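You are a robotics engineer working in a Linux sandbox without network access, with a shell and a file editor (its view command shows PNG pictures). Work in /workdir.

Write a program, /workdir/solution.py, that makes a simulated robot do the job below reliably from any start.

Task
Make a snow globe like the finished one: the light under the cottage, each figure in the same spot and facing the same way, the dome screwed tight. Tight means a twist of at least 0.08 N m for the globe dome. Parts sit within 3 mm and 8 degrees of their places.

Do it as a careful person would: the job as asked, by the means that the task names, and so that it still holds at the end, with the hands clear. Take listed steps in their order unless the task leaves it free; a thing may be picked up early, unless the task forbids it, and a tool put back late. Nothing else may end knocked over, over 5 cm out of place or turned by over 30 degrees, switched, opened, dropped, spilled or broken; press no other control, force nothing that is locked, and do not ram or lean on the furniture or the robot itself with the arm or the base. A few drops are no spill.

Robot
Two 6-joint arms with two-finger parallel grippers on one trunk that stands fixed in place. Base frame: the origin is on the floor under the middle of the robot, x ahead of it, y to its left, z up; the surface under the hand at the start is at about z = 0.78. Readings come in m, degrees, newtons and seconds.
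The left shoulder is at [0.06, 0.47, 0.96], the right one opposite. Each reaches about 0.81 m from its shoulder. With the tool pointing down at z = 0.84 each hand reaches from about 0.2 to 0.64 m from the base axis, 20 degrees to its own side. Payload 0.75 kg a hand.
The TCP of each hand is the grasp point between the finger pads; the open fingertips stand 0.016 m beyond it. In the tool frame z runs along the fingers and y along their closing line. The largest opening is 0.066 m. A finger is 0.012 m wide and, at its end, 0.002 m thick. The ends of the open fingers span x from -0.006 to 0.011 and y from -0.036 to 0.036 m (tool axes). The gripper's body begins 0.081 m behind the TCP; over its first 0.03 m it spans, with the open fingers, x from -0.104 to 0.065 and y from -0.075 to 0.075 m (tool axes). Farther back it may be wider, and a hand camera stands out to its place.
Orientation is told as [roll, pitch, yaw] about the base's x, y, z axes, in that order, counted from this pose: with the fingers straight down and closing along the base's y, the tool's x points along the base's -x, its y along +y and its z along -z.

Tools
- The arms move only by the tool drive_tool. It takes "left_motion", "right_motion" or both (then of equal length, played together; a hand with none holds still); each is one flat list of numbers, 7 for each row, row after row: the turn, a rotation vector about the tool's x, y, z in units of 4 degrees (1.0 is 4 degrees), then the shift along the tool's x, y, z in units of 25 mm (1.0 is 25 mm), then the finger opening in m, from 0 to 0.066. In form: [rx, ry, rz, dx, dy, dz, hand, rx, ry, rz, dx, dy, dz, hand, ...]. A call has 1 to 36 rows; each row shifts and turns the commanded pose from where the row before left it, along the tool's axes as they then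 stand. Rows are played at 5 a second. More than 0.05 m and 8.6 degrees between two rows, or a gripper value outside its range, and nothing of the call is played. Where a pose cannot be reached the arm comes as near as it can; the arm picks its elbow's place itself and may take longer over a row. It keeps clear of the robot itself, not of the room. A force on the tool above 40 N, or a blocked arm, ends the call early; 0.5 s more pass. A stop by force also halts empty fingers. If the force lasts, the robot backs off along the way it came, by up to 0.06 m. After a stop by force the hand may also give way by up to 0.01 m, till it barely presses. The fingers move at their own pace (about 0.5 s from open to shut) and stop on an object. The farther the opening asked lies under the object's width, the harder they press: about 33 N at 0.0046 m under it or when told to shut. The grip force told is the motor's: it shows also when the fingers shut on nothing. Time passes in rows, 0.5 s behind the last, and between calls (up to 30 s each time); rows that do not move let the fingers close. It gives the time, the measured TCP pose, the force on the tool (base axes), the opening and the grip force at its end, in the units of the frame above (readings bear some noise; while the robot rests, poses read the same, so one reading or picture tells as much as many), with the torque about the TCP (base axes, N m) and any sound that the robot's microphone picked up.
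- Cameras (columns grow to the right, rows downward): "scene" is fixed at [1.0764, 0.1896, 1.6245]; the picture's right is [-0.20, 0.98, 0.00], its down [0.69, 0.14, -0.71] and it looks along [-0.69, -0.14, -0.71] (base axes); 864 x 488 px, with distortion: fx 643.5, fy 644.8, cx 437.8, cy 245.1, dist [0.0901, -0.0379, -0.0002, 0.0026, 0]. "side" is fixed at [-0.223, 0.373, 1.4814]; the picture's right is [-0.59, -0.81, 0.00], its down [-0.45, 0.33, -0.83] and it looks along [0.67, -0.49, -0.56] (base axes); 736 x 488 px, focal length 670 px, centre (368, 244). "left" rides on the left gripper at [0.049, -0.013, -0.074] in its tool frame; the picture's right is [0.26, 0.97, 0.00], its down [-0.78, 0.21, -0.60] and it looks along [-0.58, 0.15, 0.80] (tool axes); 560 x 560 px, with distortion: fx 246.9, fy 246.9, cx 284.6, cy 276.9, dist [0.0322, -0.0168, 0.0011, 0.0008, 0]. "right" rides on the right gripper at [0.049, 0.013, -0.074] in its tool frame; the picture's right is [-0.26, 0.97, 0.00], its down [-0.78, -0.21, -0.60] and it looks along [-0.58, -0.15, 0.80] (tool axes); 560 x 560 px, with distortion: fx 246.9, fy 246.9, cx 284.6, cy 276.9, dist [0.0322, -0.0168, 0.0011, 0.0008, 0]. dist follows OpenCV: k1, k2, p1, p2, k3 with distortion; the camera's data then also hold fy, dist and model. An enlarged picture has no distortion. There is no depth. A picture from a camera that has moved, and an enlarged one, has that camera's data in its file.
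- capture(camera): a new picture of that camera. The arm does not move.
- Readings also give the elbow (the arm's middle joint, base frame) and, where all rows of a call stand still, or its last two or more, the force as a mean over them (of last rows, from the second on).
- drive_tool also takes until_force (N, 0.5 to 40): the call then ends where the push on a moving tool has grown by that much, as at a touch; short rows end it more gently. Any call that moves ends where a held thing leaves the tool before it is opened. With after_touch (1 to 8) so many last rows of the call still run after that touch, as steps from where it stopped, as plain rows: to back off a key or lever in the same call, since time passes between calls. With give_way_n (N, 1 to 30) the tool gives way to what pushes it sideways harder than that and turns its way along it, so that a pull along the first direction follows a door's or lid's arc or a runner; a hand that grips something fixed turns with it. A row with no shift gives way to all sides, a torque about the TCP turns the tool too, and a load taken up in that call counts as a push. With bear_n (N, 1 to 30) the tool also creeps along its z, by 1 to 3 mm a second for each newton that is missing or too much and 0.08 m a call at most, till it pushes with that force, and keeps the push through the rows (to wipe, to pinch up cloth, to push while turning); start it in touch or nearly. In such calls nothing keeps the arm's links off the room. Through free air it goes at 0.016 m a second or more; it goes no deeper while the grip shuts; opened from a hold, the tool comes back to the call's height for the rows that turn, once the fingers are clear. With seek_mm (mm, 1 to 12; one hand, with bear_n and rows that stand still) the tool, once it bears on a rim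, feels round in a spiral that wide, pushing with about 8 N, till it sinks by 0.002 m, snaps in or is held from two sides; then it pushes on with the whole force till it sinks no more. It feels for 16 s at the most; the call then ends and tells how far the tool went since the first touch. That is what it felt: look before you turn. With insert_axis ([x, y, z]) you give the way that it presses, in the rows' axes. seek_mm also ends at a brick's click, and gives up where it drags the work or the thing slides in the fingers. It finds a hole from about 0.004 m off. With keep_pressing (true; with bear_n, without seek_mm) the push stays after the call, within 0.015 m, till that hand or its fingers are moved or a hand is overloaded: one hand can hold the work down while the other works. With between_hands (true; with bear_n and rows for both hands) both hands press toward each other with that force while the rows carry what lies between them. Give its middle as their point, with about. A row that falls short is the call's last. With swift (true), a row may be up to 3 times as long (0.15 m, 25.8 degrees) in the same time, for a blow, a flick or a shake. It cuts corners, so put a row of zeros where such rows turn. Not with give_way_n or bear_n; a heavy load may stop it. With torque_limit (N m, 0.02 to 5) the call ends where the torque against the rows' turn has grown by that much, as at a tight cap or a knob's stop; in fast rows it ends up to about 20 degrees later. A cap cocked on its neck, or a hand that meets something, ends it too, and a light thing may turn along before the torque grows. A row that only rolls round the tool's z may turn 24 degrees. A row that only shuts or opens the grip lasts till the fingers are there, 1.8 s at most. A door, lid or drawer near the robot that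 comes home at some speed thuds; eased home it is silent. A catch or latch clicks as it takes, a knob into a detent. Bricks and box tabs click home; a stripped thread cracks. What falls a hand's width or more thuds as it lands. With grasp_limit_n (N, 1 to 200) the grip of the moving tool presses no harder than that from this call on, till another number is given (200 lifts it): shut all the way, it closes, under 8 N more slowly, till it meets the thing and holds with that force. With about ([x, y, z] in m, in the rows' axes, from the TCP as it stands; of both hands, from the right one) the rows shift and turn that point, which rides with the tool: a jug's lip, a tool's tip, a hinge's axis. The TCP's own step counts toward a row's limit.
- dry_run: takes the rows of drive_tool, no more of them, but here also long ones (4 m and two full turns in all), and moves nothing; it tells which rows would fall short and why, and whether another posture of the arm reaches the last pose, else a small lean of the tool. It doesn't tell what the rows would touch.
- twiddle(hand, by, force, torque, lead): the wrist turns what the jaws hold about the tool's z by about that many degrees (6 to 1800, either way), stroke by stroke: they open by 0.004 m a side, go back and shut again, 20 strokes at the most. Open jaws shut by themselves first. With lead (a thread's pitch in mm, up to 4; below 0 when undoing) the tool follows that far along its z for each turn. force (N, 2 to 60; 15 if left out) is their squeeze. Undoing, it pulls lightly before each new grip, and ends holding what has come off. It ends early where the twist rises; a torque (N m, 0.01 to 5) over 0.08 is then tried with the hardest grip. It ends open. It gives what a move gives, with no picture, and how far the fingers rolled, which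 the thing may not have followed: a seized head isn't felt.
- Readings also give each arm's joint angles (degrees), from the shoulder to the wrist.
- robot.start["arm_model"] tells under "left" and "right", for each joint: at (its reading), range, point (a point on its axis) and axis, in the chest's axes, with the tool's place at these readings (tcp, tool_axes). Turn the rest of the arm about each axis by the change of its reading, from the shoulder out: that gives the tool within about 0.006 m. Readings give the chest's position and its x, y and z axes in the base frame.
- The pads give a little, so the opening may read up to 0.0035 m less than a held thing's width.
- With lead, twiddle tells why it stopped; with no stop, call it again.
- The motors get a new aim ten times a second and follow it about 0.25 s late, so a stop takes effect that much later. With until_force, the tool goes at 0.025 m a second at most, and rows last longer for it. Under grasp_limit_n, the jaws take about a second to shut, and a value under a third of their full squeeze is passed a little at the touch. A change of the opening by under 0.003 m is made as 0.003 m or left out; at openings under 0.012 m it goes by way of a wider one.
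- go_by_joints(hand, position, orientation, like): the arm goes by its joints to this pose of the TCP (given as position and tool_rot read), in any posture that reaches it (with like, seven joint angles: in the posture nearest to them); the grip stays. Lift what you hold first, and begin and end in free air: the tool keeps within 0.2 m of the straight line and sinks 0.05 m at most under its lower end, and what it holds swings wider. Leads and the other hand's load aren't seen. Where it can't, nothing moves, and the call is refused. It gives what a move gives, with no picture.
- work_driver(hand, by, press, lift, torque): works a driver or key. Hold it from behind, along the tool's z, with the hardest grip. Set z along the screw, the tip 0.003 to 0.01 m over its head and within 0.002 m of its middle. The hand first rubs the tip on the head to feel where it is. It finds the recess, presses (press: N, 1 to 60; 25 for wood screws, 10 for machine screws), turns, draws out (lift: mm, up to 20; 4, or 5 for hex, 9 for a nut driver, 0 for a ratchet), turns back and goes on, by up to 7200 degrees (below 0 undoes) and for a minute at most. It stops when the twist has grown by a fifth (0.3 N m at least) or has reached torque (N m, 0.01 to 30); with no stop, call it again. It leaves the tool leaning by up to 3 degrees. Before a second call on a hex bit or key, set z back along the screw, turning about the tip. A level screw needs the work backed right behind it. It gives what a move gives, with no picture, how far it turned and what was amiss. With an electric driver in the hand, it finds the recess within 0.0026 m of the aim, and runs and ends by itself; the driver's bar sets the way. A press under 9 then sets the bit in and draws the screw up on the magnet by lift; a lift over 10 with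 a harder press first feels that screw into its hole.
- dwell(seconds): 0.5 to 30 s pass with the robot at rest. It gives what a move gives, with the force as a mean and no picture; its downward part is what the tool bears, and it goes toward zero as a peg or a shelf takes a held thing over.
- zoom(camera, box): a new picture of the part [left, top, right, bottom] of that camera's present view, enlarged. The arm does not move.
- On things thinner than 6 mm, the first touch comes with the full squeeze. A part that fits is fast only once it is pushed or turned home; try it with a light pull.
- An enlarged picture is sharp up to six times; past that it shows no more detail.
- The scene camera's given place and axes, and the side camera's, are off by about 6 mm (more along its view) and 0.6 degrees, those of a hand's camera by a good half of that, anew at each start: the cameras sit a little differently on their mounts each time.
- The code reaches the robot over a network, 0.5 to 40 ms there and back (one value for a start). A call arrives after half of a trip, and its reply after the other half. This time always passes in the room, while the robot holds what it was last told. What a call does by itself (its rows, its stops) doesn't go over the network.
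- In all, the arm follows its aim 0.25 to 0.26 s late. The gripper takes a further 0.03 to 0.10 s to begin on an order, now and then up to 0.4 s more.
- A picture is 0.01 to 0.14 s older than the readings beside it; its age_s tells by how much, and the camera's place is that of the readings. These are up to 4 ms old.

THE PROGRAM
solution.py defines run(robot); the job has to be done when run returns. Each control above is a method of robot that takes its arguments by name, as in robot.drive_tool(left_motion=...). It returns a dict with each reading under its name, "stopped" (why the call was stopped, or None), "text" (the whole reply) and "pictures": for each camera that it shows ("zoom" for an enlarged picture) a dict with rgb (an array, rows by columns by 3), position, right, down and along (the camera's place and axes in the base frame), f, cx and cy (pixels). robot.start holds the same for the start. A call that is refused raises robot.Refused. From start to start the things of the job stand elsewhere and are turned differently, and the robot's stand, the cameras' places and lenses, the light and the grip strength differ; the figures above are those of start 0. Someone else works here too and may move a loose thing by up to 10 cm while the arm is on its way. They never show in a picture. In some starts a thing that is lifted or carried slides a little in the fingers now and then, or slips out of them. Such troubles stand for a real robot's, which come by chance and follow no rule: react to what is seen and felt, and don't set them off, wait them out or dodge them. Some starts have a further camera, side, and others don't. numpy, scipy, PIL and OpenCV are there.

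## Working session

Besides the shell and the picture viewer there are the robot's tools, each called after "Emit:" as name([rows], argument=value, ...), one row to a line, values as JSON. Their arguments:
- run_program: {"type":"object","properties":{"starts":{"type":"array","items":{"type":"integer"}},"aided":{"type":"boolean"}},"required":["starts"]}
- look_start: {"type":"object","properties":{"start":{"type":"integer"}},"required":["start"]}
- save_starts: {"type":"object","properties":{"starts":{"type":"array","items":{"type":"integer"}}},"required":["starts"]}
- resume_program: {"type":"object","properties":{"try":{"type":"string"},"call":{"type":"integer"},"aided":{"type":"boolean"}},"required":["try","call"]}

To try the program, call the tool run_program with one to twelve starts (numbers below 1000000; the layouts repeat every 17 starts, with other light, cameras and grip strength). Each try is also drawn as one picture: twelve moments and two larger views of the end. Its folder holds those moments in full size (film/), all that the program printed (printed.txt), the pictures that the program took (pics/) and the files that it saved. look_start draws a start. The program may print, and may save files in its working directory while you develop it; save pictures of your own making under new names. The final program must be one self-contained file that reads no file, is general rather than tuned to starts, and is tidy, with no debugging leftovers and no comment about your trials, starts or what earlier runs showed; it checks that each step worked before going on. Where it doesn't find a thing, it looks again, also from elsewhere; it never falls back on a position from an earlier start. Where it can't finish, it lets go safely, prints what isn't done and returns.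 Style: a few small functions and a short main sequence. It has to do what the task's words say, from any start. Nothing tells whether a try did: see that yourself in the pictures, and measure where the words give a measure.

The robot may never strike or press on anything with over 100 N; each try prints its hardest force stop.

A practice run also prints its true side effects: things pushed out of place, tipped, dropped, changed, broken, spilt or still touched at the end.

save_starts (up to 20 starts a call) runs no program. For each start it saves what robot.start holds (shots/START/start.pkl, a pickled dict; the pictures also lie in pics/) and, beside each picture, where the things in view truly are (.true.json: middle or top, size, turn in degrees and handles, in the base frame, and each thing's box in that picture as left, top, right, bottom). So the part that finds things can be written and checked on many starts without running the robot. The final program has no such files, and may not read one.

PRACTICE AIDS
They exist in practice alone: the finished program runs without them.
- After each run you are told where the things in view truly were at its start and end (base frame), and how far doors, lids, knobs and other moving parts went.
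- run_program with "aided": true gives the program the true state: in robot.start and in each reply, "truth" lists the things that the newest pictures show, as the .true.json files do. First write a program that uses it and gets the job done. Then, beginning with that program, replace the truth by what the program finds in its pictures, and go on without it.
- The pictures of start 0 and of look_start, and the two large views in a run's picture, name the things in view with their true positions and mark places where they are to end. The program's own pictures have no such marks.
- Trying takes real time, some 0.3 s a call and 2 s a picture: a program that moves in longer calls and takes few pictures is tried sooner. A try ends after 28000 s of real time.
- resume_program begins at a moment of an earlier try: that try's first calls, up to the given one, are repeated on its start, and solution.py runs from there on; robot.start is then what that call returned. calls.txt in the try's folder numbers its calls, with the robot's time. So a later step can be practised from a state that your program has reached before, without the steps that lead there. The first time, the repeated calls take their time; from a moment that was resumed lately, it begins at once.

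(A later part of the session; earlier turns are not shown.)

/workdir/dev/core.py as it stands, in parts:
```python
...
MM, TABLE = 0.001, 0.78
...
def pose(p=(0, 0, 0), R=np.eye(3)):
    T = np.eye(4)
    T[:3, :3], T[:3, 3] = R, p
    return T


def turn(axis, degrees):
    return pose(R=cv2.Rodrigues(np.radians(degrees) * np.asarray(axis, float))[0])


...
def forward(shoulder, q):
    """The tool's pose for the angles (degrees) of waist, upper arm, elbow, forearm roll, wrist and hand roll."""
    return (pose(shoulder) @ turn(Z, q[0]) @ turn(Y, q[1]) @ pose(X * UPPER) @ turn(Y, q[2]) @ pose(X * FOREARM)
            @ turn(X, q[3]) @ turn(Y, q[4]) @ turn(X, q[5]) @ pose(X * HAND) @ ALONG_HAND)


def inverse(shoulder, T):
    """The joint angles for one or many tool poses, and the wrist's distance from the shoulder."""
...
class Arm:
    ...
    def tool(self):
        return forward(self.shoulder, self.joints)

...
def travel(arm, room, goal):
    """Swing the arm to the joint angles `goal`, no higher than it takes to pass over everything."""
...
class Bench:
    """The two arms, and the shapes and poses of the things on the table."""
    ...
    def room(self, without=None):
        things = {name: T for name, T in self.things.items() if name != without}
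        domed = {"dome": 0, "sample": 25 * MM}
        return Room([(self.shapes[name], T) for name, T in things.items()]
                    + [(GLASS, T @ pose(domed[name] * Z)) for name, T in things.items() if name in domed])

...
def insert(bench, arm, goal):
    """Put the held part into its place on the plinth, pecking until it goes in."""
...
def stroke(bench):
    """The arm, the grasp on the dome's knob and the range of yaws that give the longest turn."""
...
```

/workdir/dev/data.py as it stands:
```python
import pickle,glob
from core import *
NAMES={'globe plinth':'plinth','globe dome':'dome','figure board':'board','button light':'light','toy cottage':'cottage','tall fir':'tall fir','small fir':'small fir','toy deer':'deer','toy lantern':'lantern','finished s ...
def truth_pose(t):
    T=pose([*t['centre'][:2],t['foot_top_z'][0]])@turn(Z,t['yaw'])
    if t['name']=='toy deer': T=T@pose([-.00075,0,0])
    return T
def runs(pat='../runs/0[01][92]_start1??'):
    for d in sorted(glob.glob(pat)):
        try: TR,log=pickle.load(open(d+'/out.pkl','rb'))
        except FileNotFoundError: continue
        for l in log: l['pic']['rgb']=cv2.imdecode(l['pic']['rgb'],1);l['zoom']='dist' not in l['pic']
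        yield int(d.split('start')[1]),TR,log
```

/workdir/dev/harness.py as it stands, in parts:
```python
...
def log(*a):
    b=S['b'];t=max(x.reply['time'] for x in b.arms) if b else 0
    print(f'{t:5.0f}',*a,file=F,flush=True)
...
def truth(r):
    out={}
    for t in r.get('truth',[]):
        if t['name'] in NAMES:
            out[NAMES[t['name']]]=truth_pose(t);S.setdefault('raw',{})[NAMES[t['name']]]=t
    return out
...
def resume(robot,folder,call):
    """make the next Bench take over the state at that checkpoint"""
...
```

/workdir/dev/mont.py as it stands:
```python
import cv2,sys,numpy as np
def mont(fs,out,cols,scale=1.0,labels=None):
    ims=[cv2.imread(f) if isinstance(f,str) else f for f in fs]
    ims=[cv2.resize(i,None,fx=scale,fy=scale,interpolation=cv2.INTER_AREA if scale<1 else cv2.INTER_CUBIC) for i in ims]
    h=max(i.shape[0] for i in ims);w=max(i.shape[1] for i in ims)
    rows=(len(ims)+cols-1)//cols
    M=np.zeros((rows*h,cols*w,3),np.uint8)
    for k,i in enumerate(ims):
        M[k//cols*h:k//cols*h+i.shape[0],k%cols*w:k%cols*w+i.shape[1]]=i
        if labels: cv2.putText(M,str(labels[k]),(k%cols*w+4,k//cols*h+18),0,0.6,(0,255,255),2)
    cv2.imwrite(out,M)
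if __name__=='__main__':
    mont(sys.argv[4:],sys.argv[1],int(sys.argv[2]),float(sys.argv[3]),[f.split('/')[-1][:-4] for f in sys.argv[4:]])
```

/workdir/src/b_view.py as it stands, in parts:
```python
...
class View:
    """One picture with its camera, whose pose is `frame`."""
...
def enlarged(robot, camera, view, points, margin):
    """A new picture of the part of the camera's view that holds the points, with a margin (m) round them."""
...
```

```bash
cd /workdir; cat dev/harness.py; cat dev/pecks.sh dev/last.sh; cat dev/build.py; ls dev
```

```text
import sys,os,time,pickle,traceback
import core
from core import *
from data import NAMES,truth_pose
from dv import draw
np.set_printoptions(precision=1,suppress=True,linewidth=200,floatmode='fixed')
F=open('log.txt','w');N=[0];S={'b':None,'fits':[]}
def log(*a):
    b=S['b'];t=max(x.reply['time'] for x in b.arms) if b else 0
    print(f'{t:5.0f}',*a,file=F,flush=True)
def snap(tag,view,items,others=()):
    N[0]+=1;cv2.imwrite(f'v{N[0]:03d}_{tag.replace(" ","")}.jpg',draw(view,items,others,crop=False,size=560));return N[0]
def truth(r):
    out={}
    for t in r.get('truth',[]):
        if t['name'] in NAMES:
            out[NAMES[t['name']]]=truth_pose(t);S.setdefault('raw',{})[NAMES[t['name']]]=t
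    return out
D=np.array([1e3,1e3,1e3,57.3,57.3,57.3])
def wrap(obj,name):
    def deco(fn):
        old=getattr(obj,name);setattr(obj,name,lambda *a,**k:fn(old,*a,**k))
    return deco
@wrap(core.Bench,'__init__')
def _(old,self,robot): old(self,robot);S['b']=self
@wrap(core,'refine')
def _(old,view,shape,T,*a,**k):
    r=old(view,shape,T,*a,**k);S['fits'].append((view,shape,r[0],r[1]));return r
def told(arm,name):
    th=truth(arm.reply)
    if name in th and 'plinth' in th:
        t=S['raw'][name];p=place(inv(th['plinth']),np.array(t['centre']))/MM-SEATS[name]-SHAPES[name].middle/MM
        return f"TRUE rel {p} yaw {(t['yaw']-S['raw']['plinth']['yaw']+180)%360-180:.0f} tilt {t['tilt']} pl {S['raw']['plinth']['centre'][:2]} {S['raw']['plinth']['yaw']}"
    return ''
@wrap(core,'sight')
def _(old,bench,arm,name,reach,*a):
    S['then']=(arm.tool[:3,3]-S.get('at',0))/MM;S['fits']=[];s0=arm.shoulder.copy();T0=bench.things[name];H=arm.held;T1=lambda:bench.things.get(name,S['fits'][0][2])
    try: return old(bench,arm,name,reach,*a)
    finally:
      if S['fits']:
        v,sh,T,q=S['fits'][0];items=[(sh,T1())];x=''
        if arm.load and len(S['fits'])>1 and 'plinth' in bench.things:
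            items.append((SHAPES[arm.load],arm.tool@arm.held));rel=inv(bench.seat(arm.load))@arm.tool@arm.held
            x=f"held {max(f[3] for f in S['fits'][1:]):.2f} moved {norm(step_to(H,arm.held)[:3])/MM:.1f},{norm(step_to(H,arm.held)[3:])*57:.1f} rel {rel[:3,3]/MM} tilt {rel[:2,2]*57}"+(f" yaw {heading(rel[:2,0]):.1f}" if arm.load not in ROUND else '')+f" Fz {arm.reply[arm.side+'_ft_force'][2]} miss {S['miss']} then {S['then']}"
        n=snap(name,v,items)
        log(f' v{n} {name} {q:.2f} shift',(arm.shoulder-s0)[:2]/MM,x or step_to(T0,T1())*D)
@wrap(core,'plan')
def _(old,arms,room,name,*a):
    t=time.time();m=old(arms,room,name,*a);l=[np.degrees(np.arctan2(-T[2,0],-T[2,2])) for T in(m.start@m.grasp,m.goal@m.grasp)]
    log('==',name,m.arm.side,'lean',np.round(l),'w',m.width,'from',m.start[:3,3].round(3).tolist(),'to','seat' if m.final else m.goal[:3,3].round(3).tolist(),f'{time.time()-t:.1f}s');return m
@wrap(core,'prepare')
def _(old,bench,arm): old(bench,arm);log(' prepared',arm.side,'cam',arm.camera_shift/MM,'off',arm.offsets,'sh',(arm.shoulder-arm.base)/MM)
@wrap(core.Arm,'find_fingers')
def _(old,arm):
    S['fits']=[];old(arm);f=S['fits'];log(' fingers',*[f'{T[:3,3]/MM} {q:.2f}' for _,_,T,q in f[-3:]],'rival',max([q for _,_,T,q in f if norm(T[:3,3]+arm.camera_shift)>3*MM],default=0).round(2))
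@wrap(core.Arm,'grip')
def _(old,arm,opening,**k):
    old(arm,opening,**k)
    if opening==0: log(' gap',round(arm.gap/MM,1),'F',arm.reply[arm.side+'_finger_force'],'miss',S.get('miss'),'trim',arm.trim/MM)
@wrap(core.Arm,'alight')
def _(old,arm,T,*a,**k): old(arm,T,*a,**k);S['miss']=(arm.tool-T)[:3,3]/MM;S['at']=arm.tool[:3,3]-arm.shoulder;S['at']=arm.tool[:3,3]
@wrap(core.Arm,'note')
def _(old,arm,r):
    old(arm,r)
    if S['b']:
        for l in r.get('text','').split('\n'):
            if 'sound' in l or 'heard' in l or 'reach' in l or l.startswith('stopped'): log(' !!',l[:200])
@wrap(core,'let_go')
def _(old,arm):
    name=arm.load;x=told(arm,name) if name else '';old(arm)
    if name and x: log(' before letting go',x);log(' after',told(arm,name))
@wrap(core,'check_seat')
def _(old,bench,arm,name):
    try: old(bench,arm,name)
    finally:
        v,sh,T,q=S['fits'][-1]
        if sh is SHAPES[name]: o=inv(bench.seat(name))@T;log(f' v{snap("seat"+name,v,[(sh,T)])} SEAT {name} {q:.2f}',o[:3,3]/MM,f'tilt {angle(o[:3,2],Z):.1f} yaw {heading(o[:,0]):.1f}')
@wrap(core,'find')
def _(old,bench,name,view,look):
    S['ex']=[];T=old(bench,name,view,look);best=max([e for e in S['ex'] if e[0] is not view] or S['ex'] or [None],key=lambda e:e and e[1])
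    if best: N[0]+=1;cv2.imwrite(f'v{N[0]:03d}_find{name.replace(" ","")}.jpg',draw(best[0],[(bench.shapes[name],best[2])],size=400))
    x=f"{name[:3]} {'MISS' if T is None else ''}{best[1]*100 if best else 0:.0f}"
    if T is not None: x+=f' {T[0,3]:.3f},{T[1,3]:.3f},{(T[2,3]-TABLE)/MM:.0f}'+(f' y{heading(T[:,0]):.0f}' if name not in ROUND else '')+(f' tilt{angle(T[:3,2],Z):.0f}' if T[2,2]<.99 else '')
    S['found'].append(x);return T
@wrap(core,'examine')
def _(old,bench,name,view,*a): r=old(bench,name,view,*a);S['ex'].append((view,*r));return r
@wrap(core,'survey')
def _(old,bench):
    S['found']=[]
    try: old(bench)
    finally:
        if S['found']: log('SURVEY',f'v{N[0]}',' | '.join(S['found']))
@wrap(core,'twist')
def _(old,arm,poses,tw):
    n=len(tw);r=old(arm,poses,tw);truth(arm.reply);d,p=(S.get('raw',{}).get(n,dict(yaw=0,centre=[0,0,0],tilt=0)) for n in('dome','plinth'))
    log(' twists',*[round(t*100) for t in tw[n:]],r,'Fz',arm.reply[arm.side+'_ft_force'][2],'dome',d['centre'][2],'pl',p['yaw'],p['centre'][:2]);return r
@wrap(core,'screw')
def _(old,bench):
    try: old(bench)
    finally:
        if 'dome' in bench.things: log(' twists height',round((bench.things['dome']-bench.seat('dome'))[2,3]/MM,1))
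def final(robot):
    r=robot.capture(camera='scene');th=truth(r)
    if 'plinth' not in th: return
    o=[]
    for n in ORDER:
        if n in th:
            t=S['raw'][n];p=place(inv(th['plinth']),np.array(t['centre']))/MM-SEATS[n]-SHAPES[n].middle/MM;y=(t['yaw']-S['raw']['plinth']['yaw']+180)%360-180
            o.append(n[:3]+(' ok' if norm(p)<2.2 and t['tilt']<4 and (n in ROUND or abs(y)<4) else f" BAD {p} yaw {y:.0f} tilt {t['tilt']}"))
    log('FINAL',*o,'plinth',S['raw']['plinth']['centre'][:2],S['raw']['plinth']['yaw'])
# ---- dumps and checkpoints
import copy
S['calls']=0;S['holds']=[];S['lags']=[]
class Counting:
    def __init__(s,r): s.r=r;s.start=r.start;s.Refused=r.Refused
    def __getattr__(s,k):
        def f(**a):
            S['calls']+=1;r=getattr(s.r,k)(**a)
            if k=='zoom': S['pic']=r['pictures']['zoom']
            return r
        return f
@wrap(core,'check_hold')
def _(old,arm,view,others):
    d=dict(load=arm.load,png=cv2.imencode('.jpg',S['pic']['rgb'],[1,97])[1],pic={k:v for k,v in S['pic'].items() if k!='rgb'},frame=view.frame.copy(),tool=arm.tool,held=arm.held,gap=arm.gap,
           plinth=others[1][1] if len(others)>1 else None,seated=list(S['b'].seated),truth=arm.reply.get('truth'),n=N[0]+1)
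    S['holds'].append(d);old(arm,view,others);d['after']=arm.held
@wrap(core.Arm,'follow')
def _(old,arm,path,*a,**k):
    before=arm.read.copy();old(arm,path,*a,**k);S['lags'].append((arm.side,arm.load,arm.aim.copy(),arm.read.copy(),arm.way.copy(),before,arm.reply[arm.side+'_ft_force']))
def checkpoint(bench,tag):
    st=dict(things=copy.deepcopy(bench.things),seated=list(bench.seated),arms=[{k:copy.deepcopy(v) for k,v in vars(a).items() if k not in('robot','lens')} for a in bench.arms],calls=S['calls'])
    for a in st['arms']: a['reply']={k:v for k,v in a['reply'].items() if k!='pictures'}
    pickle.dump(st,open(f"cp{S['calls']}.pkl",'wb'));log('CP',S['calls'],tag)
@wrap(core,'survey')
def _(old,bench): checkpoint(bench,'survey');old(bench)
@wrap(core,'screw')
def _(old,bench,*a): checkpoint(bench,'screw');return old(bench,*a)
def resume(robot,folder,call):
    """make the next Bench take over the state at that checkpoint"""
    import dv
    robot.start['pictures']={c:dv.load(f'/workdir/runs/{folder}/pics/000_{c}') for c in('scene','left','right')}
    robot.start.setdefault('arm_model',pickle.load(open('/workdir/shots/0/start.pkl','rb'))['arm_model'])
    S['calls']=call;f=f'/workdir/runs/{folder}/cp{call}.pkl'
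    if not os.path.exists(f): return
    st=pickle.load(open(f,'rb'))
    @wrap(core.Bench,'__init__')
    def _(old,self,robot):
        old(self,robot)
        for n in st['seated']: self.take_in(n)
        self.things=st['things']
        for a,d in zip(self.arms,st['arms']): vars(a).update(d)
def run(robot,main=None):
    import builtins
    core.print=lambda *a:(log('PRINT',*a),builtins.print(*a))
    try: (main or core.run)(Counting(robot))
    except Exception: log(traceback.format_exc());raise
    finally:
        if S.get('tw'): log(' twists',S['tw'])
        pickle.dump((S['holds'],S['lags']),open('dump.pkl','wb'))
    final(robot);log('END')
#!/bin/bash
# one line per move: pecks, seat check, troubles
cd /workdir; n=$(ls runs | tail -1 | cut -d_ -f1)
for d in runs/${n}_*; do echo; echo "#### $d"; sed 's/  */ /g; s/-0\.0\b/0/g; s/\[ /[/g; s/tall fir/tall/; s/small fir/small/' $d/log.txt | awk '
/ == /{l=$6" "$7; gsub(/\.0/,"",l); printf "\n%s %s %s%s%s: ",$1,$3,substr($4,1,1),l,($0~/to seat/?"":" relay"); next}
/ gap /{ if (match($0,/miss \[[^]]*\]/)) printf "g%s%s ",$3,substr($0,RSTART+5,RLENGTH-5)}
/held/{ if (match($0,/rel \[[^]]*\]/)) {r=substr($0,RSTART+5,RLENGTH-6); split(r,a," "); if (a[3]<11.9) printf "(%s) ",r}}
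/SEAT/{printf "SEAT %s ",$5}
/MISS/{printf "\n  %s ",substr($0,1,200)}
/PRINT|twists|FINAL|Error|!!/{printf "\n  %s ",substr($0,1,200)}' | cut -c1-300; done
#!/bin/bash
# show the logs of the last run batch
cd /workdir; n=$(ls runs | tail -1 | cut -d_ -f1)
for d in runs/${n}_*; do echo "#### $d"; sed 's/  */ /g; s/-0\.0\b/0/g; s/\[ /[/g' $d/log.txt | grep -E "${1:-.}" | cut -c1-${2:-220}; done
import glob
src=''.join(open(f).read() for f in sorted(glob.glob('/workdir/src/?_*.py')))
open('/workdir/dev/core.py','w').write(src)
__pycache__
build.py
cam0.py
col.pkl
collect.py
core.py
data.py
dv.py
ed.py
emu.py
ex.py
full.py
harness.py
kin.pkl
last.sh
lib0.py
m1.png
m3.png
mont.py
pecks.sh
plot.py
shapes0.py
sol_aided.py
sv.py
t1.py
t10.py
t11.py
t12.py
t13.py
t14.py
t15.py
t16.py
t17.py
t18.py
t19.py
t2.py
t20.py
t21.py
t22.py
t23.py
t24.py
t3.py
t4.py
t5.py
t6.py
t7.py
t8.py
t9.py
truth.txt
v.png
```

```bash
cd /workdir; grep -n "" runs/031_start110/log.txt | sed -n '1,400p' | grep -n -i "dome" | head -5; wc -l runs/031_start110/log.txt; ls runs/031_start110 | head -130 | tr '\n' ' '
```

```text
120:120:  644 == dome right lean [20.0 20.0] w 0.0262 from [0.524, -0.254, 0.781] to seat 0.0s
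121:121:  650  v85 dome 0.55 shift [-7.1 -3.1] [ 0.0  0.0  0.3  0.4 -0.2  1.0]
122:122:  659  v86 dome 0.51 shift [ 1.3 -0.3] [ 0.0  0.0 -0.6  0.1  0.1  1.8]
137:137:  779  v97 dome 0.29 shift [0.0 0.0] [13.7  7.9  1.8 -0.1 -1.2 -3.8]
144:144:  841 == dome right lean [21.0 20.0] w 0.0262 from [0.463, -0.122, 0.781] to seat 0.0s
182 runs/031_start110/log.txt
calls.txt cp0.pkl cp142.pkl cp192.pkl cp234.pkl cp254.pkl cp290.pkl cp354.pkl cp409.pkl cp421.pkl cp427.pkl cp450.pkl cp472.pkl cp494.pkl cp516.pkl cp533.pkl cp554.pkl cp57.pkl cp574.pkl cp81.pkl dump.pkl film film.png log.txt pics printed.txt solution.py v001_findsample.jpg v002_findplinth.jpg v003_finddome.jpg v004_findboard.jpg v005_findcottage.jpg v006_findtallfir.jpg v007_findsmallfir.jpg v008_findlantern.jpg v009_finddeer.jpg v010_findlight.jpg v011_plinth.jpg v012_plinth.jpg v013_light.jpg v014_light.jpg v015_plinth.jpg v016_plinth.jpg v017_plinth.jpg v018_plinth.jpg v019_plinth.jpg v020_seatlight.jpg v021_cottage.jpg v022_cottage.jpg v023_findsample.jpg v024_cottage.jpg v025_cottage.jpg v026_plinth.jpg v027_plinth.jpg v028_plinth.jpg v029_plinth.jpg v030_plinth.jpg v031_plinth.jpg v032_plinth.jpg v033_plinth.jpg v034_plinth.jpg v035_plinth.jpg v036_seatcottage.jpg v037_findsample.jpg v038_board.jpg v039_board.jpg v040_deer.jpg v041_deer.jpg v042_plinth.jpg v043_plinth.jpg v044_plinth.jpg v045_plinth.jpg v046_plinth.jpg v047_seatdeer.jpg v048_findsample.jpg v049_smallfir.jpg v050_smallfir.jpg v051_plinth.jpg v052_plinth.jpg v053_plinth.jpg v054_plinth.jpg v055_plinth.jpg v056_plinth.jpg v057_seatsmallfir.jpg v058_lantern.jpg v059_lantern.jpg v060_findsample.jpg v061_findlantern.jpg v062_lantern.jpg v063_lantern.jpg v064_plinth.jpg v065_plinth.jpg v066_plinth.jpg v067_plinth.jpg v068_plinth.jpg v069_seatlantern.jpg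 v070_findsample.jpg v071_tallfir.jpg v072_tallfir.jpg v073_plinth.jpg v074_plinth.jpg v075_plinth.jpg v076_plinth.jpg v077_plinth.jpg v078_plinth.jpg v079_plinth.jpg v080_plinth.jpg v081_plinth.jpg v082_plinth.jpg v083_seattallfir.jpg v084_findsample.jpg v085_dome.jpg v086_dome.jpg v087_plinth.jpg v088_plinth.jpg v089_plinth.jpg v090_plinth.jpg v091_plinth.jpg v092_plinth.jpg v093_plinth.jpg v094_plinth.jpg v095_findplinth.jpg v096_findplinth.jpg v097_dome.jpg v098_findplinth.jpg v099_finddome.jpg v100_findplinth.jpg v101_findplinth.jpg v102_findplinth.jpg v103_dome.jpg 
```

```bash
cd /workdir; sed 's/  */ /g; s/-0\.0\b/0/g; s/\[ /[/g' runs/031_start110/log.txt | sed -n '112,150p' | cut -c1-260; sed -n '395,426p' runs/031_start110/calls.txt | cut -c1-150
```

```text
 615 v80 plinth 0.50 shift [0.3 0.1] held 0.72 moved 0.5,0.3 rel [1.2 -2.4 9.4] tilt [0 1.1] Fz 6.3 miss [-0.4 -0.3 -0.2] then [-0.8 -0.9 -2.2]
 628 v81 plinth 0.47 shift [0.2 -0.5] held 0.69 moved 0.8,0.2 rel [0.1 -0.5 4.1] tilt [0.4 1.1] Fz 4.3 miss [-0.1 -0.5 0.8] then [-1.0 0.5 -8.6]
 634 before letting go TRUE rel [-0.4 -0.2 -0.3] yaw 167 tilt 1 pl [0.486, -0.08] -84.0
 634 after TRUE rel [-0.5 -1.1 -0.3] yaw 167 tilt 0 pl [0.486, -0.08] -84.0
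 635 v82 plinth 0.36 shift [0.3 -0.2] [0.0 0.0 0.5 -0.1 0.0 -0.3]
 635 v83 SEAT tall fir 0.81 [-0.3 -0.9 -0.3] tilt 0.2 yaw 0.1
 639 CP 354 survey
 644 SURVEY v84 sam 33 0.444,-0.443,1 y-1
 644 == dome right lean [20.0 20.0] w 0.0262 from [0.524, -0.254, 0.781] to seat 0.0s
 650 v85 dome 0.55 shift [-7.1 -3.1] [0.0 0.0 0.3 0.4 -0.2 1.0]
 659 v86 dome 0.51 shift [1.3 -0.3] [0.0 0.0 -0.6 0.1 0.1 1.8]
 662 gap 24.8 F 18.1 miss [0.8 0.3 0.2] trim [0.3 0.7 3.1]
 671 v87 plinth 0.45 shift [6.2 1.4] held 0.56 moved 0.3,0.3 rel [1.2 5.3 99.2] tilt [-1.0 0.4] Fz -10.8 miss [0.8 0.3 0.2] then [-36.4 167.7 124.7]
 677 v88 plinth 0.44 shift [0.0 0.2] held 0.55 moved 0.3,0.1 rel [-0.3 -1.4 89.6] tilt [-0.5 0.8] Fz 8.5 miss [0.8 0.8 -0.9] then [0.0 0.0 0.0]
 681 v89 plinth 0.40 shift [0.2 -0.2] held 0.48 moved 0.4,0.1 rel [3.8 -1.3 44.1] tilt [-0.7 0.8] Fz 4.4 miss [0.3 -1.2 -1.1] then [0.0 0.0 0.0]
 688 v90 plinth 0.41 shift [0.2 -0.2] held 0.44 moved 0.3,0.1 rel [0.5 -1.9 21.2] tilt [-0.1 0.5] Fz 6.2 miss [-0.2 -0.3 3.6] then [0.0 0.0 0.0]
 699 v91 plinth 0.38 shift [0.0 0.2] held 0.37 moved 2.1,1.2 rel [2.1 0.6 12.1] tilt [0.0 0.9] Fz 10.4 miss [1.7 -0.8 -1.4] then [1.3 -0.7 -1.0]
 711 v92 plinth 0.39 shift [0.3 -0.1] held 0.34 moved 2.4,1.8 rel [2.8 0.8 14.6] tilt [-0.3 -1.2] Fz 8.7 miss [1.2 -0.6 -0.3] then [0.8 -0.9 -0.4]
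 722 v93 plinth 0.33 shift [-0.2 0.3] held 0.18 moved 2.7,0.9 rel [-9.3 0.3 11.8] tilt [-0.1 -0.2] Fz 15.3 miss [-2.1 4.0 1.4] then [-0.5 4.9 -2.2]
 733 v94 plinth 0.44 shift [0.2 -0.7] held 0.33 moved 10.9,1.5 rel [-1.2 -0.6 3.2] tilt [1.0 1.8] Fz 2.6 miss [-1.5 0.2 -4.6] then [-0.9 -0.9 0.5]
 739 before letting go TRUE rel [1.1 0.9 7.5] yaw -134 tilt 1 pl [0.485, -0.079] -84.0
 739 after TRUE rel [0.0 0.0 6.5] yaw -134 tilt 0 pl [0.485, -0.079] -84.0
 742 CP 409 survey
 760 SURVEY v96 pli MISS10 | pli 51 0.484,-0.079,1 y-83
 760 CP 421 screw
 779 v97 dome 0.29 shift [0.0 0.0] [13.7 7.9 1.8 -0.1 -1.2 -3.8]
 788 !! stopped in row 19 (right hand): the force on the tool passed its limit at 40 N (the readings are from after the stop); the commanded pose is now the measured one
 793 !! stopped in row 13 (right hand): the force on the tool passed its limit at 40 N (the readings are from after the stop); the commanded pose is now the measured one
 793 twists height 6.8
 793 PRINT Trying again: the right arm was stopped: stopped in row 13 (right hand): the force on the tool passed its limit at 40 N (the readings are from after the stop); the commanded pose is now the measured one
 793 CP 427 survey
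 841 SURVEY v102 pli MISS10 | dom 46 0.463,-0.122,1 | pli MISS20 | pli MISS9 | pli 39 0.488,-0.087,0 y-83
 841 == dome right lean [21.0 20.0] w 0.0262 from [0.463, -0.122, 0.781] to seat 0.0s
 855 v103 dome 0.07 shift [0.0 0.0] [24.2 23.8 -0.5 0 0.1 -4.3]
 858 PRINT Trying again: the dome is not where it was
 858 CP 450 survey
 903 SURVEY v108 pli MISS10 | dom 46 0.463,-0.122,0 | pli MISS17 | pli MISS9 | pli 39 0.488,-0.087,0 y-83
 903 == dome right lean [20.0 20.0] w 0.0262 from [0.463, -0.122, 0.78] to seat 0.0s
 916 v109 dome 0.07 shift [0.0 0.0] [23.1 24.4 -1.3 -0.1 0.1 -0.6]
395 714.1 s drive_tool
396 717.0 s drive_tool
397 719.8 s drive_tool
398 721.5 s drive_tool
399 721.6 s zoom
400 725.8 s drive_tool
401 728.8 s drive_tool
402 731.5 s drive_tool
403 733.3 s drive_tool
404 733.3 s zoom
405 734.9 s drive_tool
406 736.2 s drive_tool
407 738.6 s drive_tool
408 739.9 s drive_tool
409 742.5 s drive_tool
410 747.3 s drive_tool
411 747.3 s capture
412 747.7 s zoom
413 747.7 s zoom
414 747.8 s zoom
415 747.8 s zoom
416 747.8 s zoom
417 747.9 s zoom
418 747.9 s zoom
419 760.4 s drive_tool
420 760.4 s zoom
421 768.6 s zoom
422 779.3 s drive_tool
423 779.4 s zoom
424 784.3 s drive_tool
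425 788.5 s drive_tool
426 789.7 s drive_tool
```

```bash
cd /workdir; d=runs/031_start110; python3 dev/mont.py dev/m1.png 4 0.8 $d/v087* $d/v088* $d/v089* $d/v090* $d/v091* $d/v092* $d/v093* $d/v094* $d/v095* $d/v096* $d/v097* $d/v098*
```

```text
(no output)
```

View /workdir/dev/m1.png

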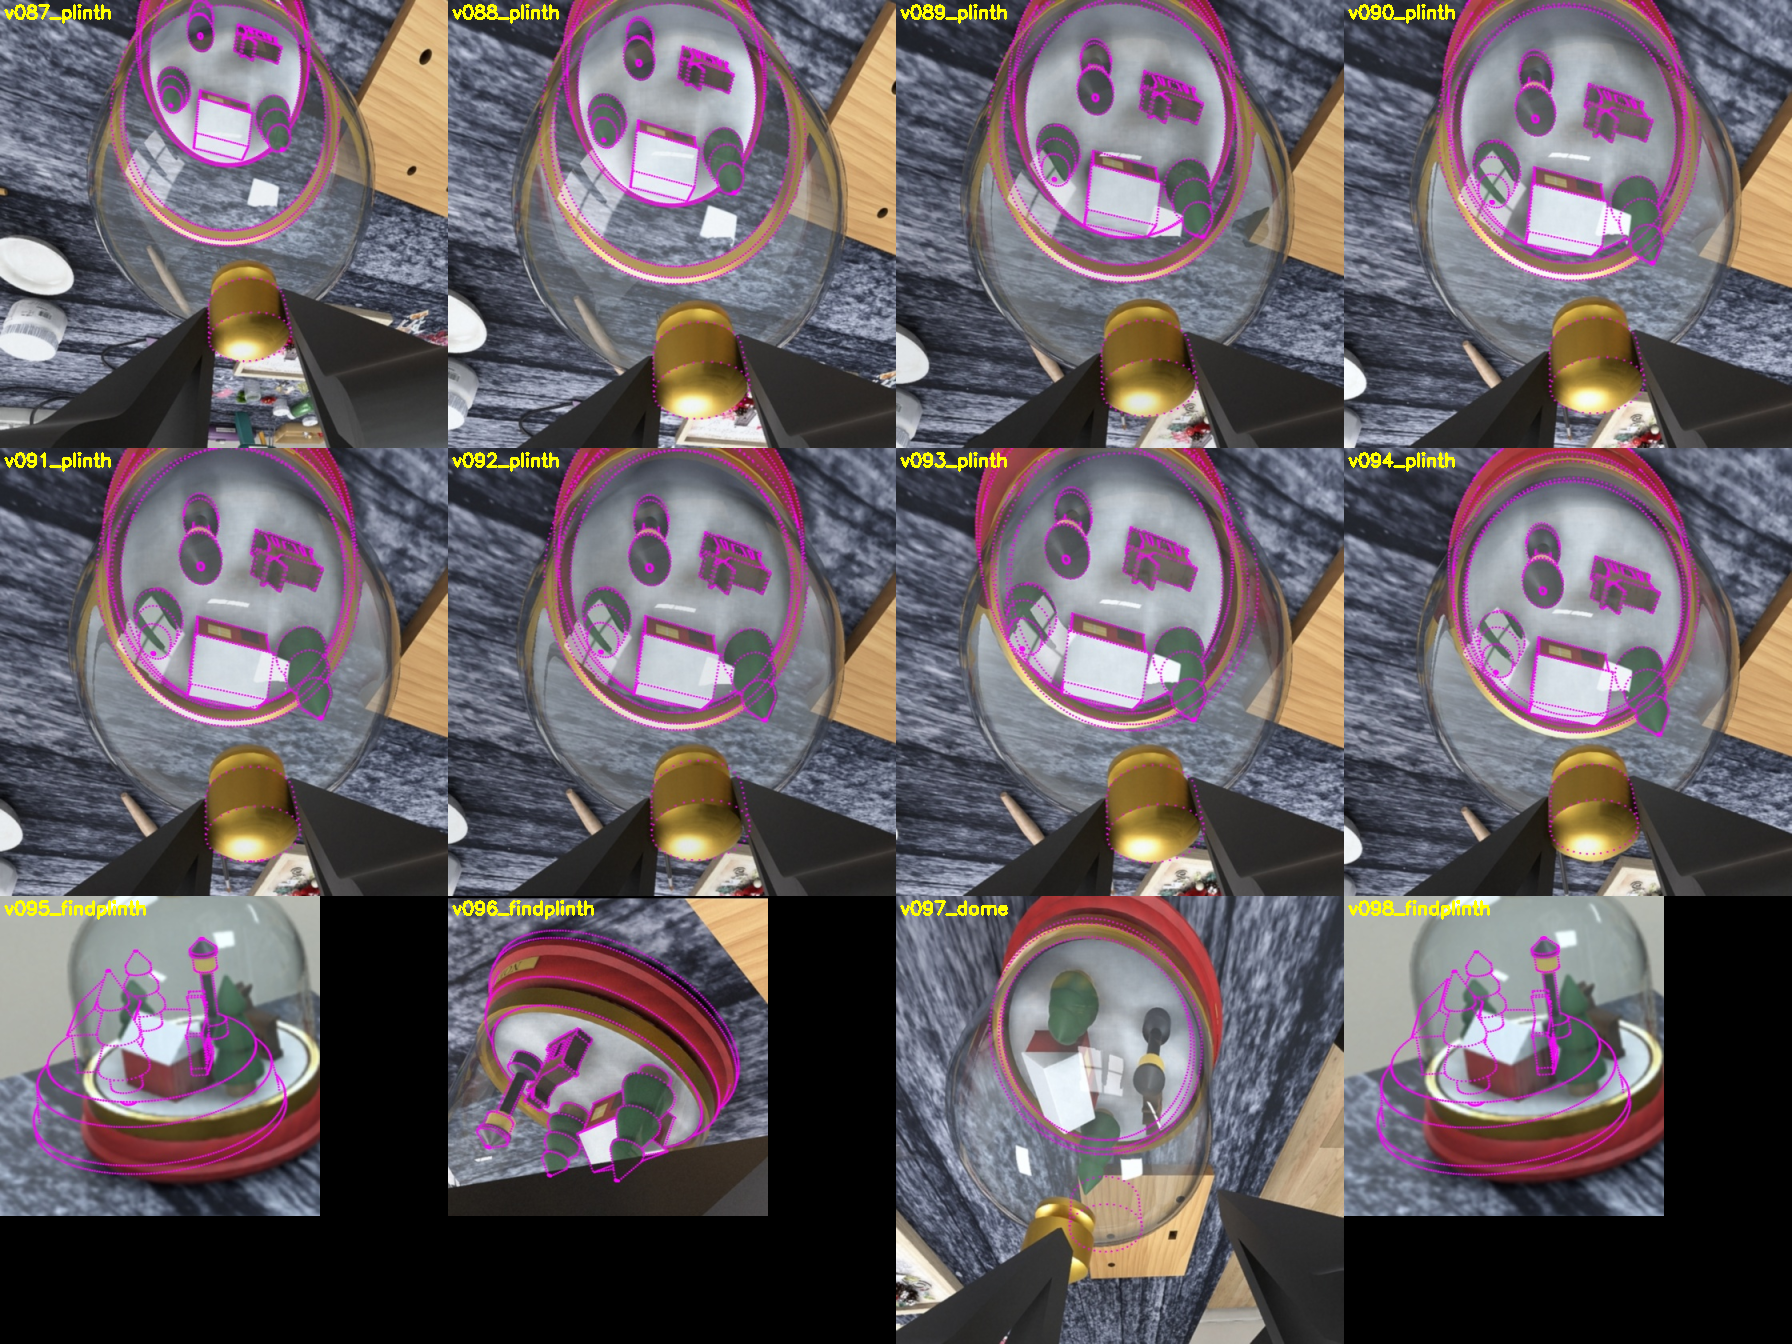

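```bash
cd /workdir; ls runs/031_start110/pics | grep -v json | tail -n +130 | head -60 | tr '\n' ' '; cat > /tmp/a.py <<'E'
import sys,pickle; sys.path.insert(0,'/workdir/dev')
from core import *
np.set_printoptions(precision=1,suppress=True,linewidth=200,floatmode='fixed')
holds,lags=pickle.load(open('/workdir/runs/031_start110/dump.pkl','rb'))
st=pickle.load(open('/workdir/runs/031_start110/cp421.pkl','rb'))
for a in st['arms']: print(a['side'],a['offsets'],(a['shoulder']-a['base'])*1e3,a['read'],a['trim']*1e3)
print(st['things']['dome'][:3,3]*1e3, st['things']['plinth'][:3,3]*1e3)
a=st['arms'][1]
idx=[i for i,l in enumerate(lags) if l[1]=='dome']
for l in lags[idx[0]-3:idx[-1]+12]:
    side,load,aim,read,way,before,F=l
    b=[x for x in st['arms'] if x['side']==side][0]
    print(side,load,read,'lag',aim-read,forward(b['shoulder'],read+b['offsets'])[:3,3]*1e3,F)
E
python3 /tmp/a.py
```

```text
356_zoom.png 359_zoom.png 362_zoom.png 368_zoom.png 372_zoom.png 375_zoom.png 380_zoom.png 386_zoom.png 391_zoom.png 397_zoom.png 401_scene.png 402_zoom.png 403_zoom.png 404_zoom.png 405_zoom.png 406_zoom.png 407_zoom.png 408_zoom.png 409_zoom.png 411_zoom.png 415_zoom.png 421_zoom.png 424_zoom.png 427_zoom.png 430_zoom.png 435_zoom.png 440_zoom.png 446_zoom.png 451_zoom.png 458_scene.png 459_zoom.png 460_zoom.png 461_zoom.png 462_zoom.png 463_zoom.png 464_zoom.png 465_zoom.png 467_zoom.png 468_zoom.png 470_zoom.png 478_scene.png 479_zoom.png 480_zoom.png 481_zoom.png 482_zoom.png 483_zoom.png 484_zoom.png 485_zoom.png 486_zoom.png 488_zoom.png 490_zoom.png 493_zoom.png 494_zoom.png 497_zoom.png 501_scene.png 502_zoom.png 503_zoom.png 504_zoom.png 505_zoom.png 506_zoom.png left [ 0.0 -0.1  0.4  3.8 -0.4  0.7] [ -7.8 -20.0   0.0] [-38.8 -89.0 101.4  -3.9  47.7  -0.7] [ 0.8 -0.2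  8.8]
right [ 0.0  0.0  0.2 -0.1  0.3  1.4] [ 5.2 -5.6  0.0] [ -15.5 -105.7  104.9    1.0   75.0   -2.4] [ 2.7 -1.6 10.4]
[487.8 -86.0 810.7] [483.8 -78.9 780.8]
right None [ 20.5 -54.7  70.8  15.5  59.5 -49.7] lag [-0.0  0.3  0.5 -0.1 -0.9  0.2] [ 530.5 -252.0  936.5] [2.1, 1.6, 7.1]
right None [ 20.4 -54.7  71.1  15.2  59.1 -49.8] lag [-0.0  0.3  0.3  0.1 -0.4  0.1] [ 531.4 -254.0  934.6] [-5.6, -1.6, 1.5]
right None [ 20.3 -53.6  72.1  16.1  57.7 -52.3] lag [-0.1  0.1  0.7  0.3 -0.8 -0.3] [ 530.6 -253.6  921.0] [2.2, 1.1, 7.0]
right dome [ 20.2 -53.7  69.9  15.4  60.8 -51.6] lag [-0.1 -2.4 -0.3  0.2 -0.3  0.0] [ 531.2 -254.0  931.8] [-0.4, 0.3, -10.0]
right dome [ 20.2 -55.5  59.5  13.8  73.8 -48.2] lag [-0.0 -2.3 -0.6 -0.0 -0.3  0.4] [ 531.4 -255.0  999.7] [-0.2, 1.0, -9.7]
right dome [ 43.1 -43.4  30.7  -2.4  83.5   5.9] lag [ 0.0  0.2 -0.8 -0.0 -0.1  0.3] [ 494.2  -85.9 1045.7] [-20.8, -19.0, -10.8]
right dome [ 43.3 -45.4  37.1  -1.9  79.2   5.4] lag [-0.1 -2.6  0.6  0.5 -0.7  0.0] [ 488.9  -85.8 1030.4] [24.2, 21.5, 8.2]
right dome [ 43.0 -45.4  36.2  -1.3  80.0   5.0] lag [-0.1 -2.7  1.0 -0.1 -0.8  0.4] [ 489.2  -86.8 1035.6] [22.8, 22.2, 8.5]
right dome [ 42.9 -46.6  46.8  -1.7  70.7   5.2] lag [-0.1 -2.6  0.9 -0.0 -0.9  0.3] [489.3 -89.0 990.0] [21.5, 21.0, 4.4]
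right dome [ 43.2 -46.6  51.6  -1.6  65.6   5.5] lag [ 0.0  0.0  0.6  0.2 -0.7 -0.1] [486.8 -86.6 965.4] [4.9, 3.1, 5.6]
right dome [ 43.0 -46.6  51.4  -1.3  65.7   5.3] lag [-0.1  0.1  0.9 -0.1 -1.0  0.1] [488.3 -87.3 966.5] [2.0, 3.1, 6.2]
right dome [ 43.1 -46.3  52.4  -1.9  64.8   5.5] lag [ 0.0  0.2  0.4  0.1 -0.8 -0.0] [488.4 -88.4 958.3] [-1.7, -2.3, 4.4]
right dome [ 43.1 -46.1  52.3  -1.2  64.8   4.8] lag [-0.2  0.1  0.2 -0.2 -0.6  0.3] [487.1 -86.6 956.6] [-8.9, -8.5, 0.1]
right dome [ 42.9 -46.0  52.2  -1.6  64.4   5.1] lag [-0.1  0.2 -0.2 -0.1  0.1  0.3] [490.5 -87.8 957.4] [7.7, 7.5, 7.8]
right dome [ 42.8 -45.8  52.0  -1.9  64.5   5.1] lag [-0.1  0.7  0.4  0.0 -0.6  0.2] [491.8 -88.5 956.4] [4.7, 4.9, 10.4]
right dome [ 43.6 -45.8  52.0  -2.6  64.6   5.2] lag [-0.1 -0.2  0.3 -0.1 -0.4  0.1] [487.8 -85.0 956.1] [6.0, 5.9, 4.5]
right dome [ 43.4 -45.9  52.4  -2.3  64.6   5.1] lag [-0.3 -0.1 -0.0  0.0 -0.3  0.0] [487.4 -86.3 955.3] [6.0, 7.1, 5.3]
right dome [ 43.3 -45.9  52.0  -2.7  64.7   4.9] lag [-0.2 -0.1 -0.1  0.0 -0.0  0.2] [489.8 -87.3 957.6] [9.2, 8.6, 6.6]
right dome [ 43.2 -45.8  51.8  -2.8  65.0   4.8] lag [-0.2  0.6  0.3 -0.1 -0.5  0.2] [490.6 -88.2 957.2] [1.8, 0.7, 8.7]
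right dome [ 42.9 -44.1  47.7  -1.3  68.7   4.0] lag [-0.2  0.2  0.4 -0.1 -0.6 -0.1] [491.8 -85.2 961.2] [3.7, 3.3, 4.7]
right dome [ 42.8 -44.1  48.3  -1.9  68.3   4.3] lag [-0.2  0.3  0.3  0.1 -0.7 -0.1] [493.0 -87.5 958.0] [-1.6, -0.3, 4.2]
right dome [ 43.2 -44.0  48.4  -1.1  67.5   3.9] lag [-0.2  0.4  0.2 -0.3 -0.1  0.0] [490.4 -81.9 957.4] [5.1, 6.0, 8.8]
right dome [ 43.5 -44.0  49.1  -1.0  65.9   3.9] lag [-0.6  0.9  0.6  0.2  0.2 -0.2] [489.9 -77.1 955.2] [13.0, 14.1, 15.3]
right dome [ 42.5 -44.4  49.9  -0.5  66.6   4.0] lag [-0.3 -0.4  0.7 -0.1 -0.8  0.2] [491.3 -86.8 952.3] [9.0, 11.0, 7.1]
right dome [ 42.6 -44.4  49.4  -1.2  67.1   4.1] lag [-0.2 -0.3  0.7  0.1 -0.8  0.1] [492.5 -87.2 955.8] [7.7, 6.7, 7.0]
right dome [ 42.7 -44.5  50.2  -0.7  66.6   4.4] lag [-0.2 -0.4  0.0  0.1 -0.3 -0.1] [489.7 -86.5 952.3] [8.6, 7.4, 5.9]
right dome [ 42.7 -44.2  49.4  -0.6  67.9   4.3] lag [-0.2  0.4  0.0  0.2 -0.6 -0.1] [488.8 -87.4 952.8] [-4.7, -4.3, 2.6]
right None [ 42.8 -44.3  43.5  -0.4  74.4   4.5] lag [-0.2 -1.5 -0.6  0.0 -0.0 -0.3] [486.9 -86.6 984.2] [-3.9, -3.8, -8.7]
right None [ 42.8 -38.7  20.6  -0.2  93.9   3.6] lag [-0.2 -0.0  0.5  0.1 -0.6 -0.1] [ 485.0  -87.3 1048.5] [-22.6, -21.0, -13.7]
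right None [ -15.5 -105.7  104.9    1.0   75.0   -2.4] lag [ 0.3 -0.9  0.4 -0.7 -0.7  0.7] [ 326.5 -544.5 1064.8] [11.1, -4.0, 7.0]
left None [-38.8 -89.0 101.4  -3.9  47.7  -0.7] lag [-0.4  0.4 -1.0  0.3  0.2 -0.3] [ 362.1  200.8 1027.6] [-9.2, 6.5, -3.1]
right None [ 36.5 -34.1  27.9  17.1  90.3 -72.7] lag [ 0.1 -1.8  1.8 -0.2 -1.6 -0.5] [488.3 -89.3 972.7] [-5.3, -4.1, 0.3]
right None [ 35.8 -26.9  20.1  17.1  94.5 -71.9] lag [ 0.1 -1.5  1.0 -0.0 -0.7 -0.2] [498.4 -91.4 940.7] [5.0, 4.3, 2.9]
left None [  11.1 -105.8  105.3   -4.9   75.2    0.3] lag [-1.0 -0.7 -0.2  1.3  0.4 -1.2] [ 317.2  498.5 1062.5] [11.8, 0.7, 5.4]
right None [ -16.3 -105.7  105.6    1.4   74.0   -2.6] lag [ 1.1 -0.9 -0.4 -1.5  0.3  1.3] [ 326.4 -547.2 1061.1] [12.1, -3.4, 7.7]
left None [-38.8 -89.1 101.1  -3.9  48.4  -0.5] lag [-0.5  0.5 -0.7  0.3 -0.4 -0.4] [ 361.4  201.6 1029.0] [-9.9, 9.4, -5.2]
left None [-52.5 -69.0  77.3  -3.7  52.4  -0.6] lag [-0.1  0.3 -0.8  0.1  0.0 -0.3] [ 359.7   50.7 1026.7] [-10.4, 12.3, -6.3]
left None [  10.4 -105.4  105.0   -5.1   75.2   -0.2] lag [-0.3 -1.1  0.1  1.0  0.4 -0.7] [ 319.5  495.1 1062.8] [12.0, -0.1, 6.1]
```

```bash
cd /workdir; d=runs/031_start110; ls $d/film; python3 - <<'E'
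import cv2,numpy as np,glob
d='/workdir/runs/031_start110/'
import json
fs=sorted(glob.glob(d+'pics/*.png'))
print([f.split('/')[-1] for f in fs if 392<int(f.split('/')[-1][:3])<425])
E
grep -n "zoom\|capture" $d/calls.txt | wc -l; grep  "zoom\|capture" $d/calls.txt | awk '{print NR":"$1}' | tr '\n' ' ' | cut -c1-1500; ls $d/pics/*.png | awk -F/ '{print NR":"$NF}' | sed -n '135,175p' | tr '\n' ' '
```

```text
00_0s.png
01_47s.png
02_120s.png
03_190s.png
04_291s.png
05_430s.png
06_607s.png
07_717s.png
08_848s.png
09_977s.png
10_1147s.png
11_1246s.png
['397_zoom.png', '401_scene.png', '402_zoom.png', '403_zoom.png', '404_zoom.png', '405_zoom.png', '406_zoom.png', '407_zoom.png', '408_zoom.png', '409_zoom.png', '411_zoom.png', '415_zoom.png', '421_zoom.png', '424_zoom.png']
272
1:3 2:4 3:5 4:6 5:7 6:8 7:9 8:10 9:11 10:12 11:13 12:14 13:15 14:16 15:17 16:18 17:19 18:20 19:23 20:25 21:27 22:28 23:29 24:31 25:35 26:41 27:44 28:47 29:50 30:56 31:59 32:61 33:65 34:75 35:83 36:84 37:85 38:86 39:87 40:88 41:89 42:90 43:91 44:93 45:96 46:102 47:105 48:108 49:113 50:118 51:122 52:125 53:130 54:135 55:141 56:144 57:145 58:146 59:147 60:148 61:149 62:150 63:151 64:152 65:155 66:157 67:159 68:160 69:161 70:163 71:166 72:175 73:178 74:181 75:185 76:191 77:194 78:195 79:196 80:197 81:198 82:199 83:200 84:201 85:202 86:204 87:208 88:215 89:218 90:220 91:223 92:227 93:233 94:236 95:238 96:241 97:248 98:256 99:257 100:258 101:259 102:260 103:261 104:262 105:263 106:264 107:265 108:267 109:270 110:276 111:278 112:280 113:283 114:289 115:292 116:293 117:294 118:295 119:296 120:297 121:298 122:299 123:300 124:302 125:305 126:314 127:317 128:320 129:325 130:329 131:332 132:337 133:342 134:347 135:353 136:356 137:357 138:358 139:359 140:360 141:361 142:362 143:363 144:364 145:366 146:370 147:376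 148:379 149:381 150:384 151:389 152:394 153:399 154:404 155:411 156:412 157:413 158:414 159:415 160:416 161:417 162:418 163:420 164:421 165:423 166:430 167:431 168:432 169:433 170:434 171:435 172:436 173:437 174:438 175:440 176:442 177:445 178:446 179:448 180:452 181:453 182:454 183:455 184:456 185:457 186:458 187:459 188:460 189:462 190:464 191:467 192:468 193:470 194:474 195:475 196:476 197:477 198:478 199:479 200:480 201:481 202:482 203:484 204:486 205:489 206:490 207:492 208:
135:375_zoom.png 136:380_zoom.png 137:386_zoom.png 138:391_zoom.png 139:397_zoom.png 140:401_scene.png 141:402_zoom.png 142:403_zoom.png 143:404_zoom.png 144:405_zoom.png 145:406_zoom.png 146:407_zoom.png 147:408_zoom.png 148:409_zoom.png 149:411_zoom.png 150:415_zoom.png 151:421_zoom.png 152:424_zoom.png 153:427_zoom.png 154:430_zoom.png 155:435_zoom.png 156:440_zoom.png 157:446_zoom.png 158:451_zoom.png 159:458_scene.png 160:459_zoom.png 161:460_zoom.png 162:461_zoom.png 163:462_zoom.png 164:463_zoom.png 165:464_zoom.png 166:465_zoom.png 167:467_zoom.png 168:468_zoom.png 169:470_zoom.png 170:478_scene.png 171:479_zoom.png 172:480_zoom.png 173:481_zoom.png 174:482_zoom.png 175:483_zoom.png 
```

```bash
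cd /workdir; cat dev/full.py; cat > solution.py <<'E'
import sys; sys.path.insert(0,'/workdir/dev')
from harness import *
import harness
def main(robot):
    b=Bench(robot)
    def shot(tag):
        r=robot.capture(camera='scene');v=View(r['pictures']['scene'])
        p=enlarged(robot,'scene',v,np.array([b.things['plinth'][:3,3],b.things['plinth'][:3,3]+.25*Z]),.03);cv2.imwrite(tag+'.jpg',p['rgb'][...,::-1])
        truth(r);log(tag,{n:(S['raw'][n]['centre'],S['raw'][n]['tilt']) for n in('dome','plinth','cottage')})
    shot('s0')
    arm,grasp,yaws=stroke(b);log(arm.side,yaws)
    target = lambda yaw, above=0: pose(b.things["dome"][:3, 3] + above * Z) @ turn(Z, yaw) @ grasp
    arm.opening=.05
    old=arm.follow
    def f(path,*a,**k):
        for q in path: log('path',q,forward(arm.shoulder,q)[:3,3]/MM)
        old(path,*a,**k)
    arm.follow=f
    travel(arm, b.room(), inverse(arm.shoulder, target(yaws[0], 20 * MM))[0])
    log('at',arm.joints,arm.tool[:3,3]/MM)
    shot('s1')
    cv2.imwrite('h1.jpg',robot.capture(camera='right')['pictures']['right']['rgb'][...,::-1])
def run(robot):
    resume(robot,'031_start110',421);harness.run(robot,main)
E
```

```text
import sys
sys.path.insert(0,'/workdir/dev')
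import harness
run=harness.run
```

Emit:
resume_program(try="031_start110", call=421, aided=true)

```text
start 110: the program ran to its end; ended at 776 s after 7 calls; force stops 0; side effects: none; picture: runs/032_start110/film.png
truly, at the start (base frame, m): globe plinth middle [0.491, -0.079, 0.798], turned -86.0 degrees; button light middle [0.364, 0.091, 0.792], turned -138.0 degrees; toy cottage middle [0.511, 0.065, 0.816], turned 50.0 degrees; tall fir middle [0.615, 0.081, 0.818], turned 163.0 degrees; small fir middle [0.435, -0.216, 0.807], turned -156.0 degrees; toy deer middle [0.421, 0.117, 0.81], turned -91.0 degrees; toy lantern middle [0.492, 0.172, 0.819], turned -91.0 degrees; globe dome middle [0.528, -0.245, 0.85], turned 177.0 degrees; figure board middle [0.456, 0.118, 0.788], turned -91.0 degrees; finished snow globe middle [0.45, -0.431, 0.863], turned -71.0 degrees; soft dusting brush middle [0.624, -0.36, 0.785], turned -87.0 degrees; flat paintbrush middle [0.659, -0.35, 0.785], turned -82.0 degrees; clear wrapper middle [0.687, 0.022, 0.785], its own corners [[0.653, 0.026, 0.78], [0.661, 0.002, 0.78], [0.72, 0.025, 0.78], [0.715, 0.039, 0.781]], 72% lying open; small sorting dish middle [0.725, -0.24, 0.793], turned -90.0 degrees; paste spatula middle [0.776, -0.056, 0.787], turned -147.0 degrees
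truly, at the end (base frame, m): globe plinth middle [0.485, -0.08, 0.798], turned -84.0 degrees; button light middle [0.51, -0.08, 0.819], turned -152.0 degrees; toy cottage middle [0.508, -0.081, 0.835], turned -81.0 degrees; tall fir middle [0.491, -0.043, 0.845], turned 81.0 degrees; small fir middle [0.491, -0.123, 0.836], turned -97.0 degrees; toy deer middle [0.456, -0.07, 0.83], turned -84.0 degrees; toy lantern middle [0.458, -0.105, 0.839], turned 52.0 degrees; globe dome middle [0.485, -0.08, 0.882], turned 143.0 degrees; figure board middle [0.457, 0.116, 0.788], turned -90.0 degrees; clear wrapper middle [0.687, 0.022, 0.785], its own corners [[0.653, 0.026, 0.78], [0.661, 0.002, 0.78], [0.72, 0.025, 0.78], [0.715, 0.039, 0.781]], 72% lying open; paste spatula middle [0.776, -0.056, 0.787], turned -147.0 degrees; fine paintbrush middle [0.75, 0.0, 0.783], turned 23.0 degrees; small sorting dish middle [0.725, -0.24, 0.793], turned -90.0 degrees; soft dusting brush middle [0.624, -0.36, 0.785], turned -87.0 degrees; flat paintbrush middle [0.659, -0.35, 0.785], turned -82.0 degrees; finished snow globe middle [0.45, -0.431, 0.863], turned -71.0 degrees
```

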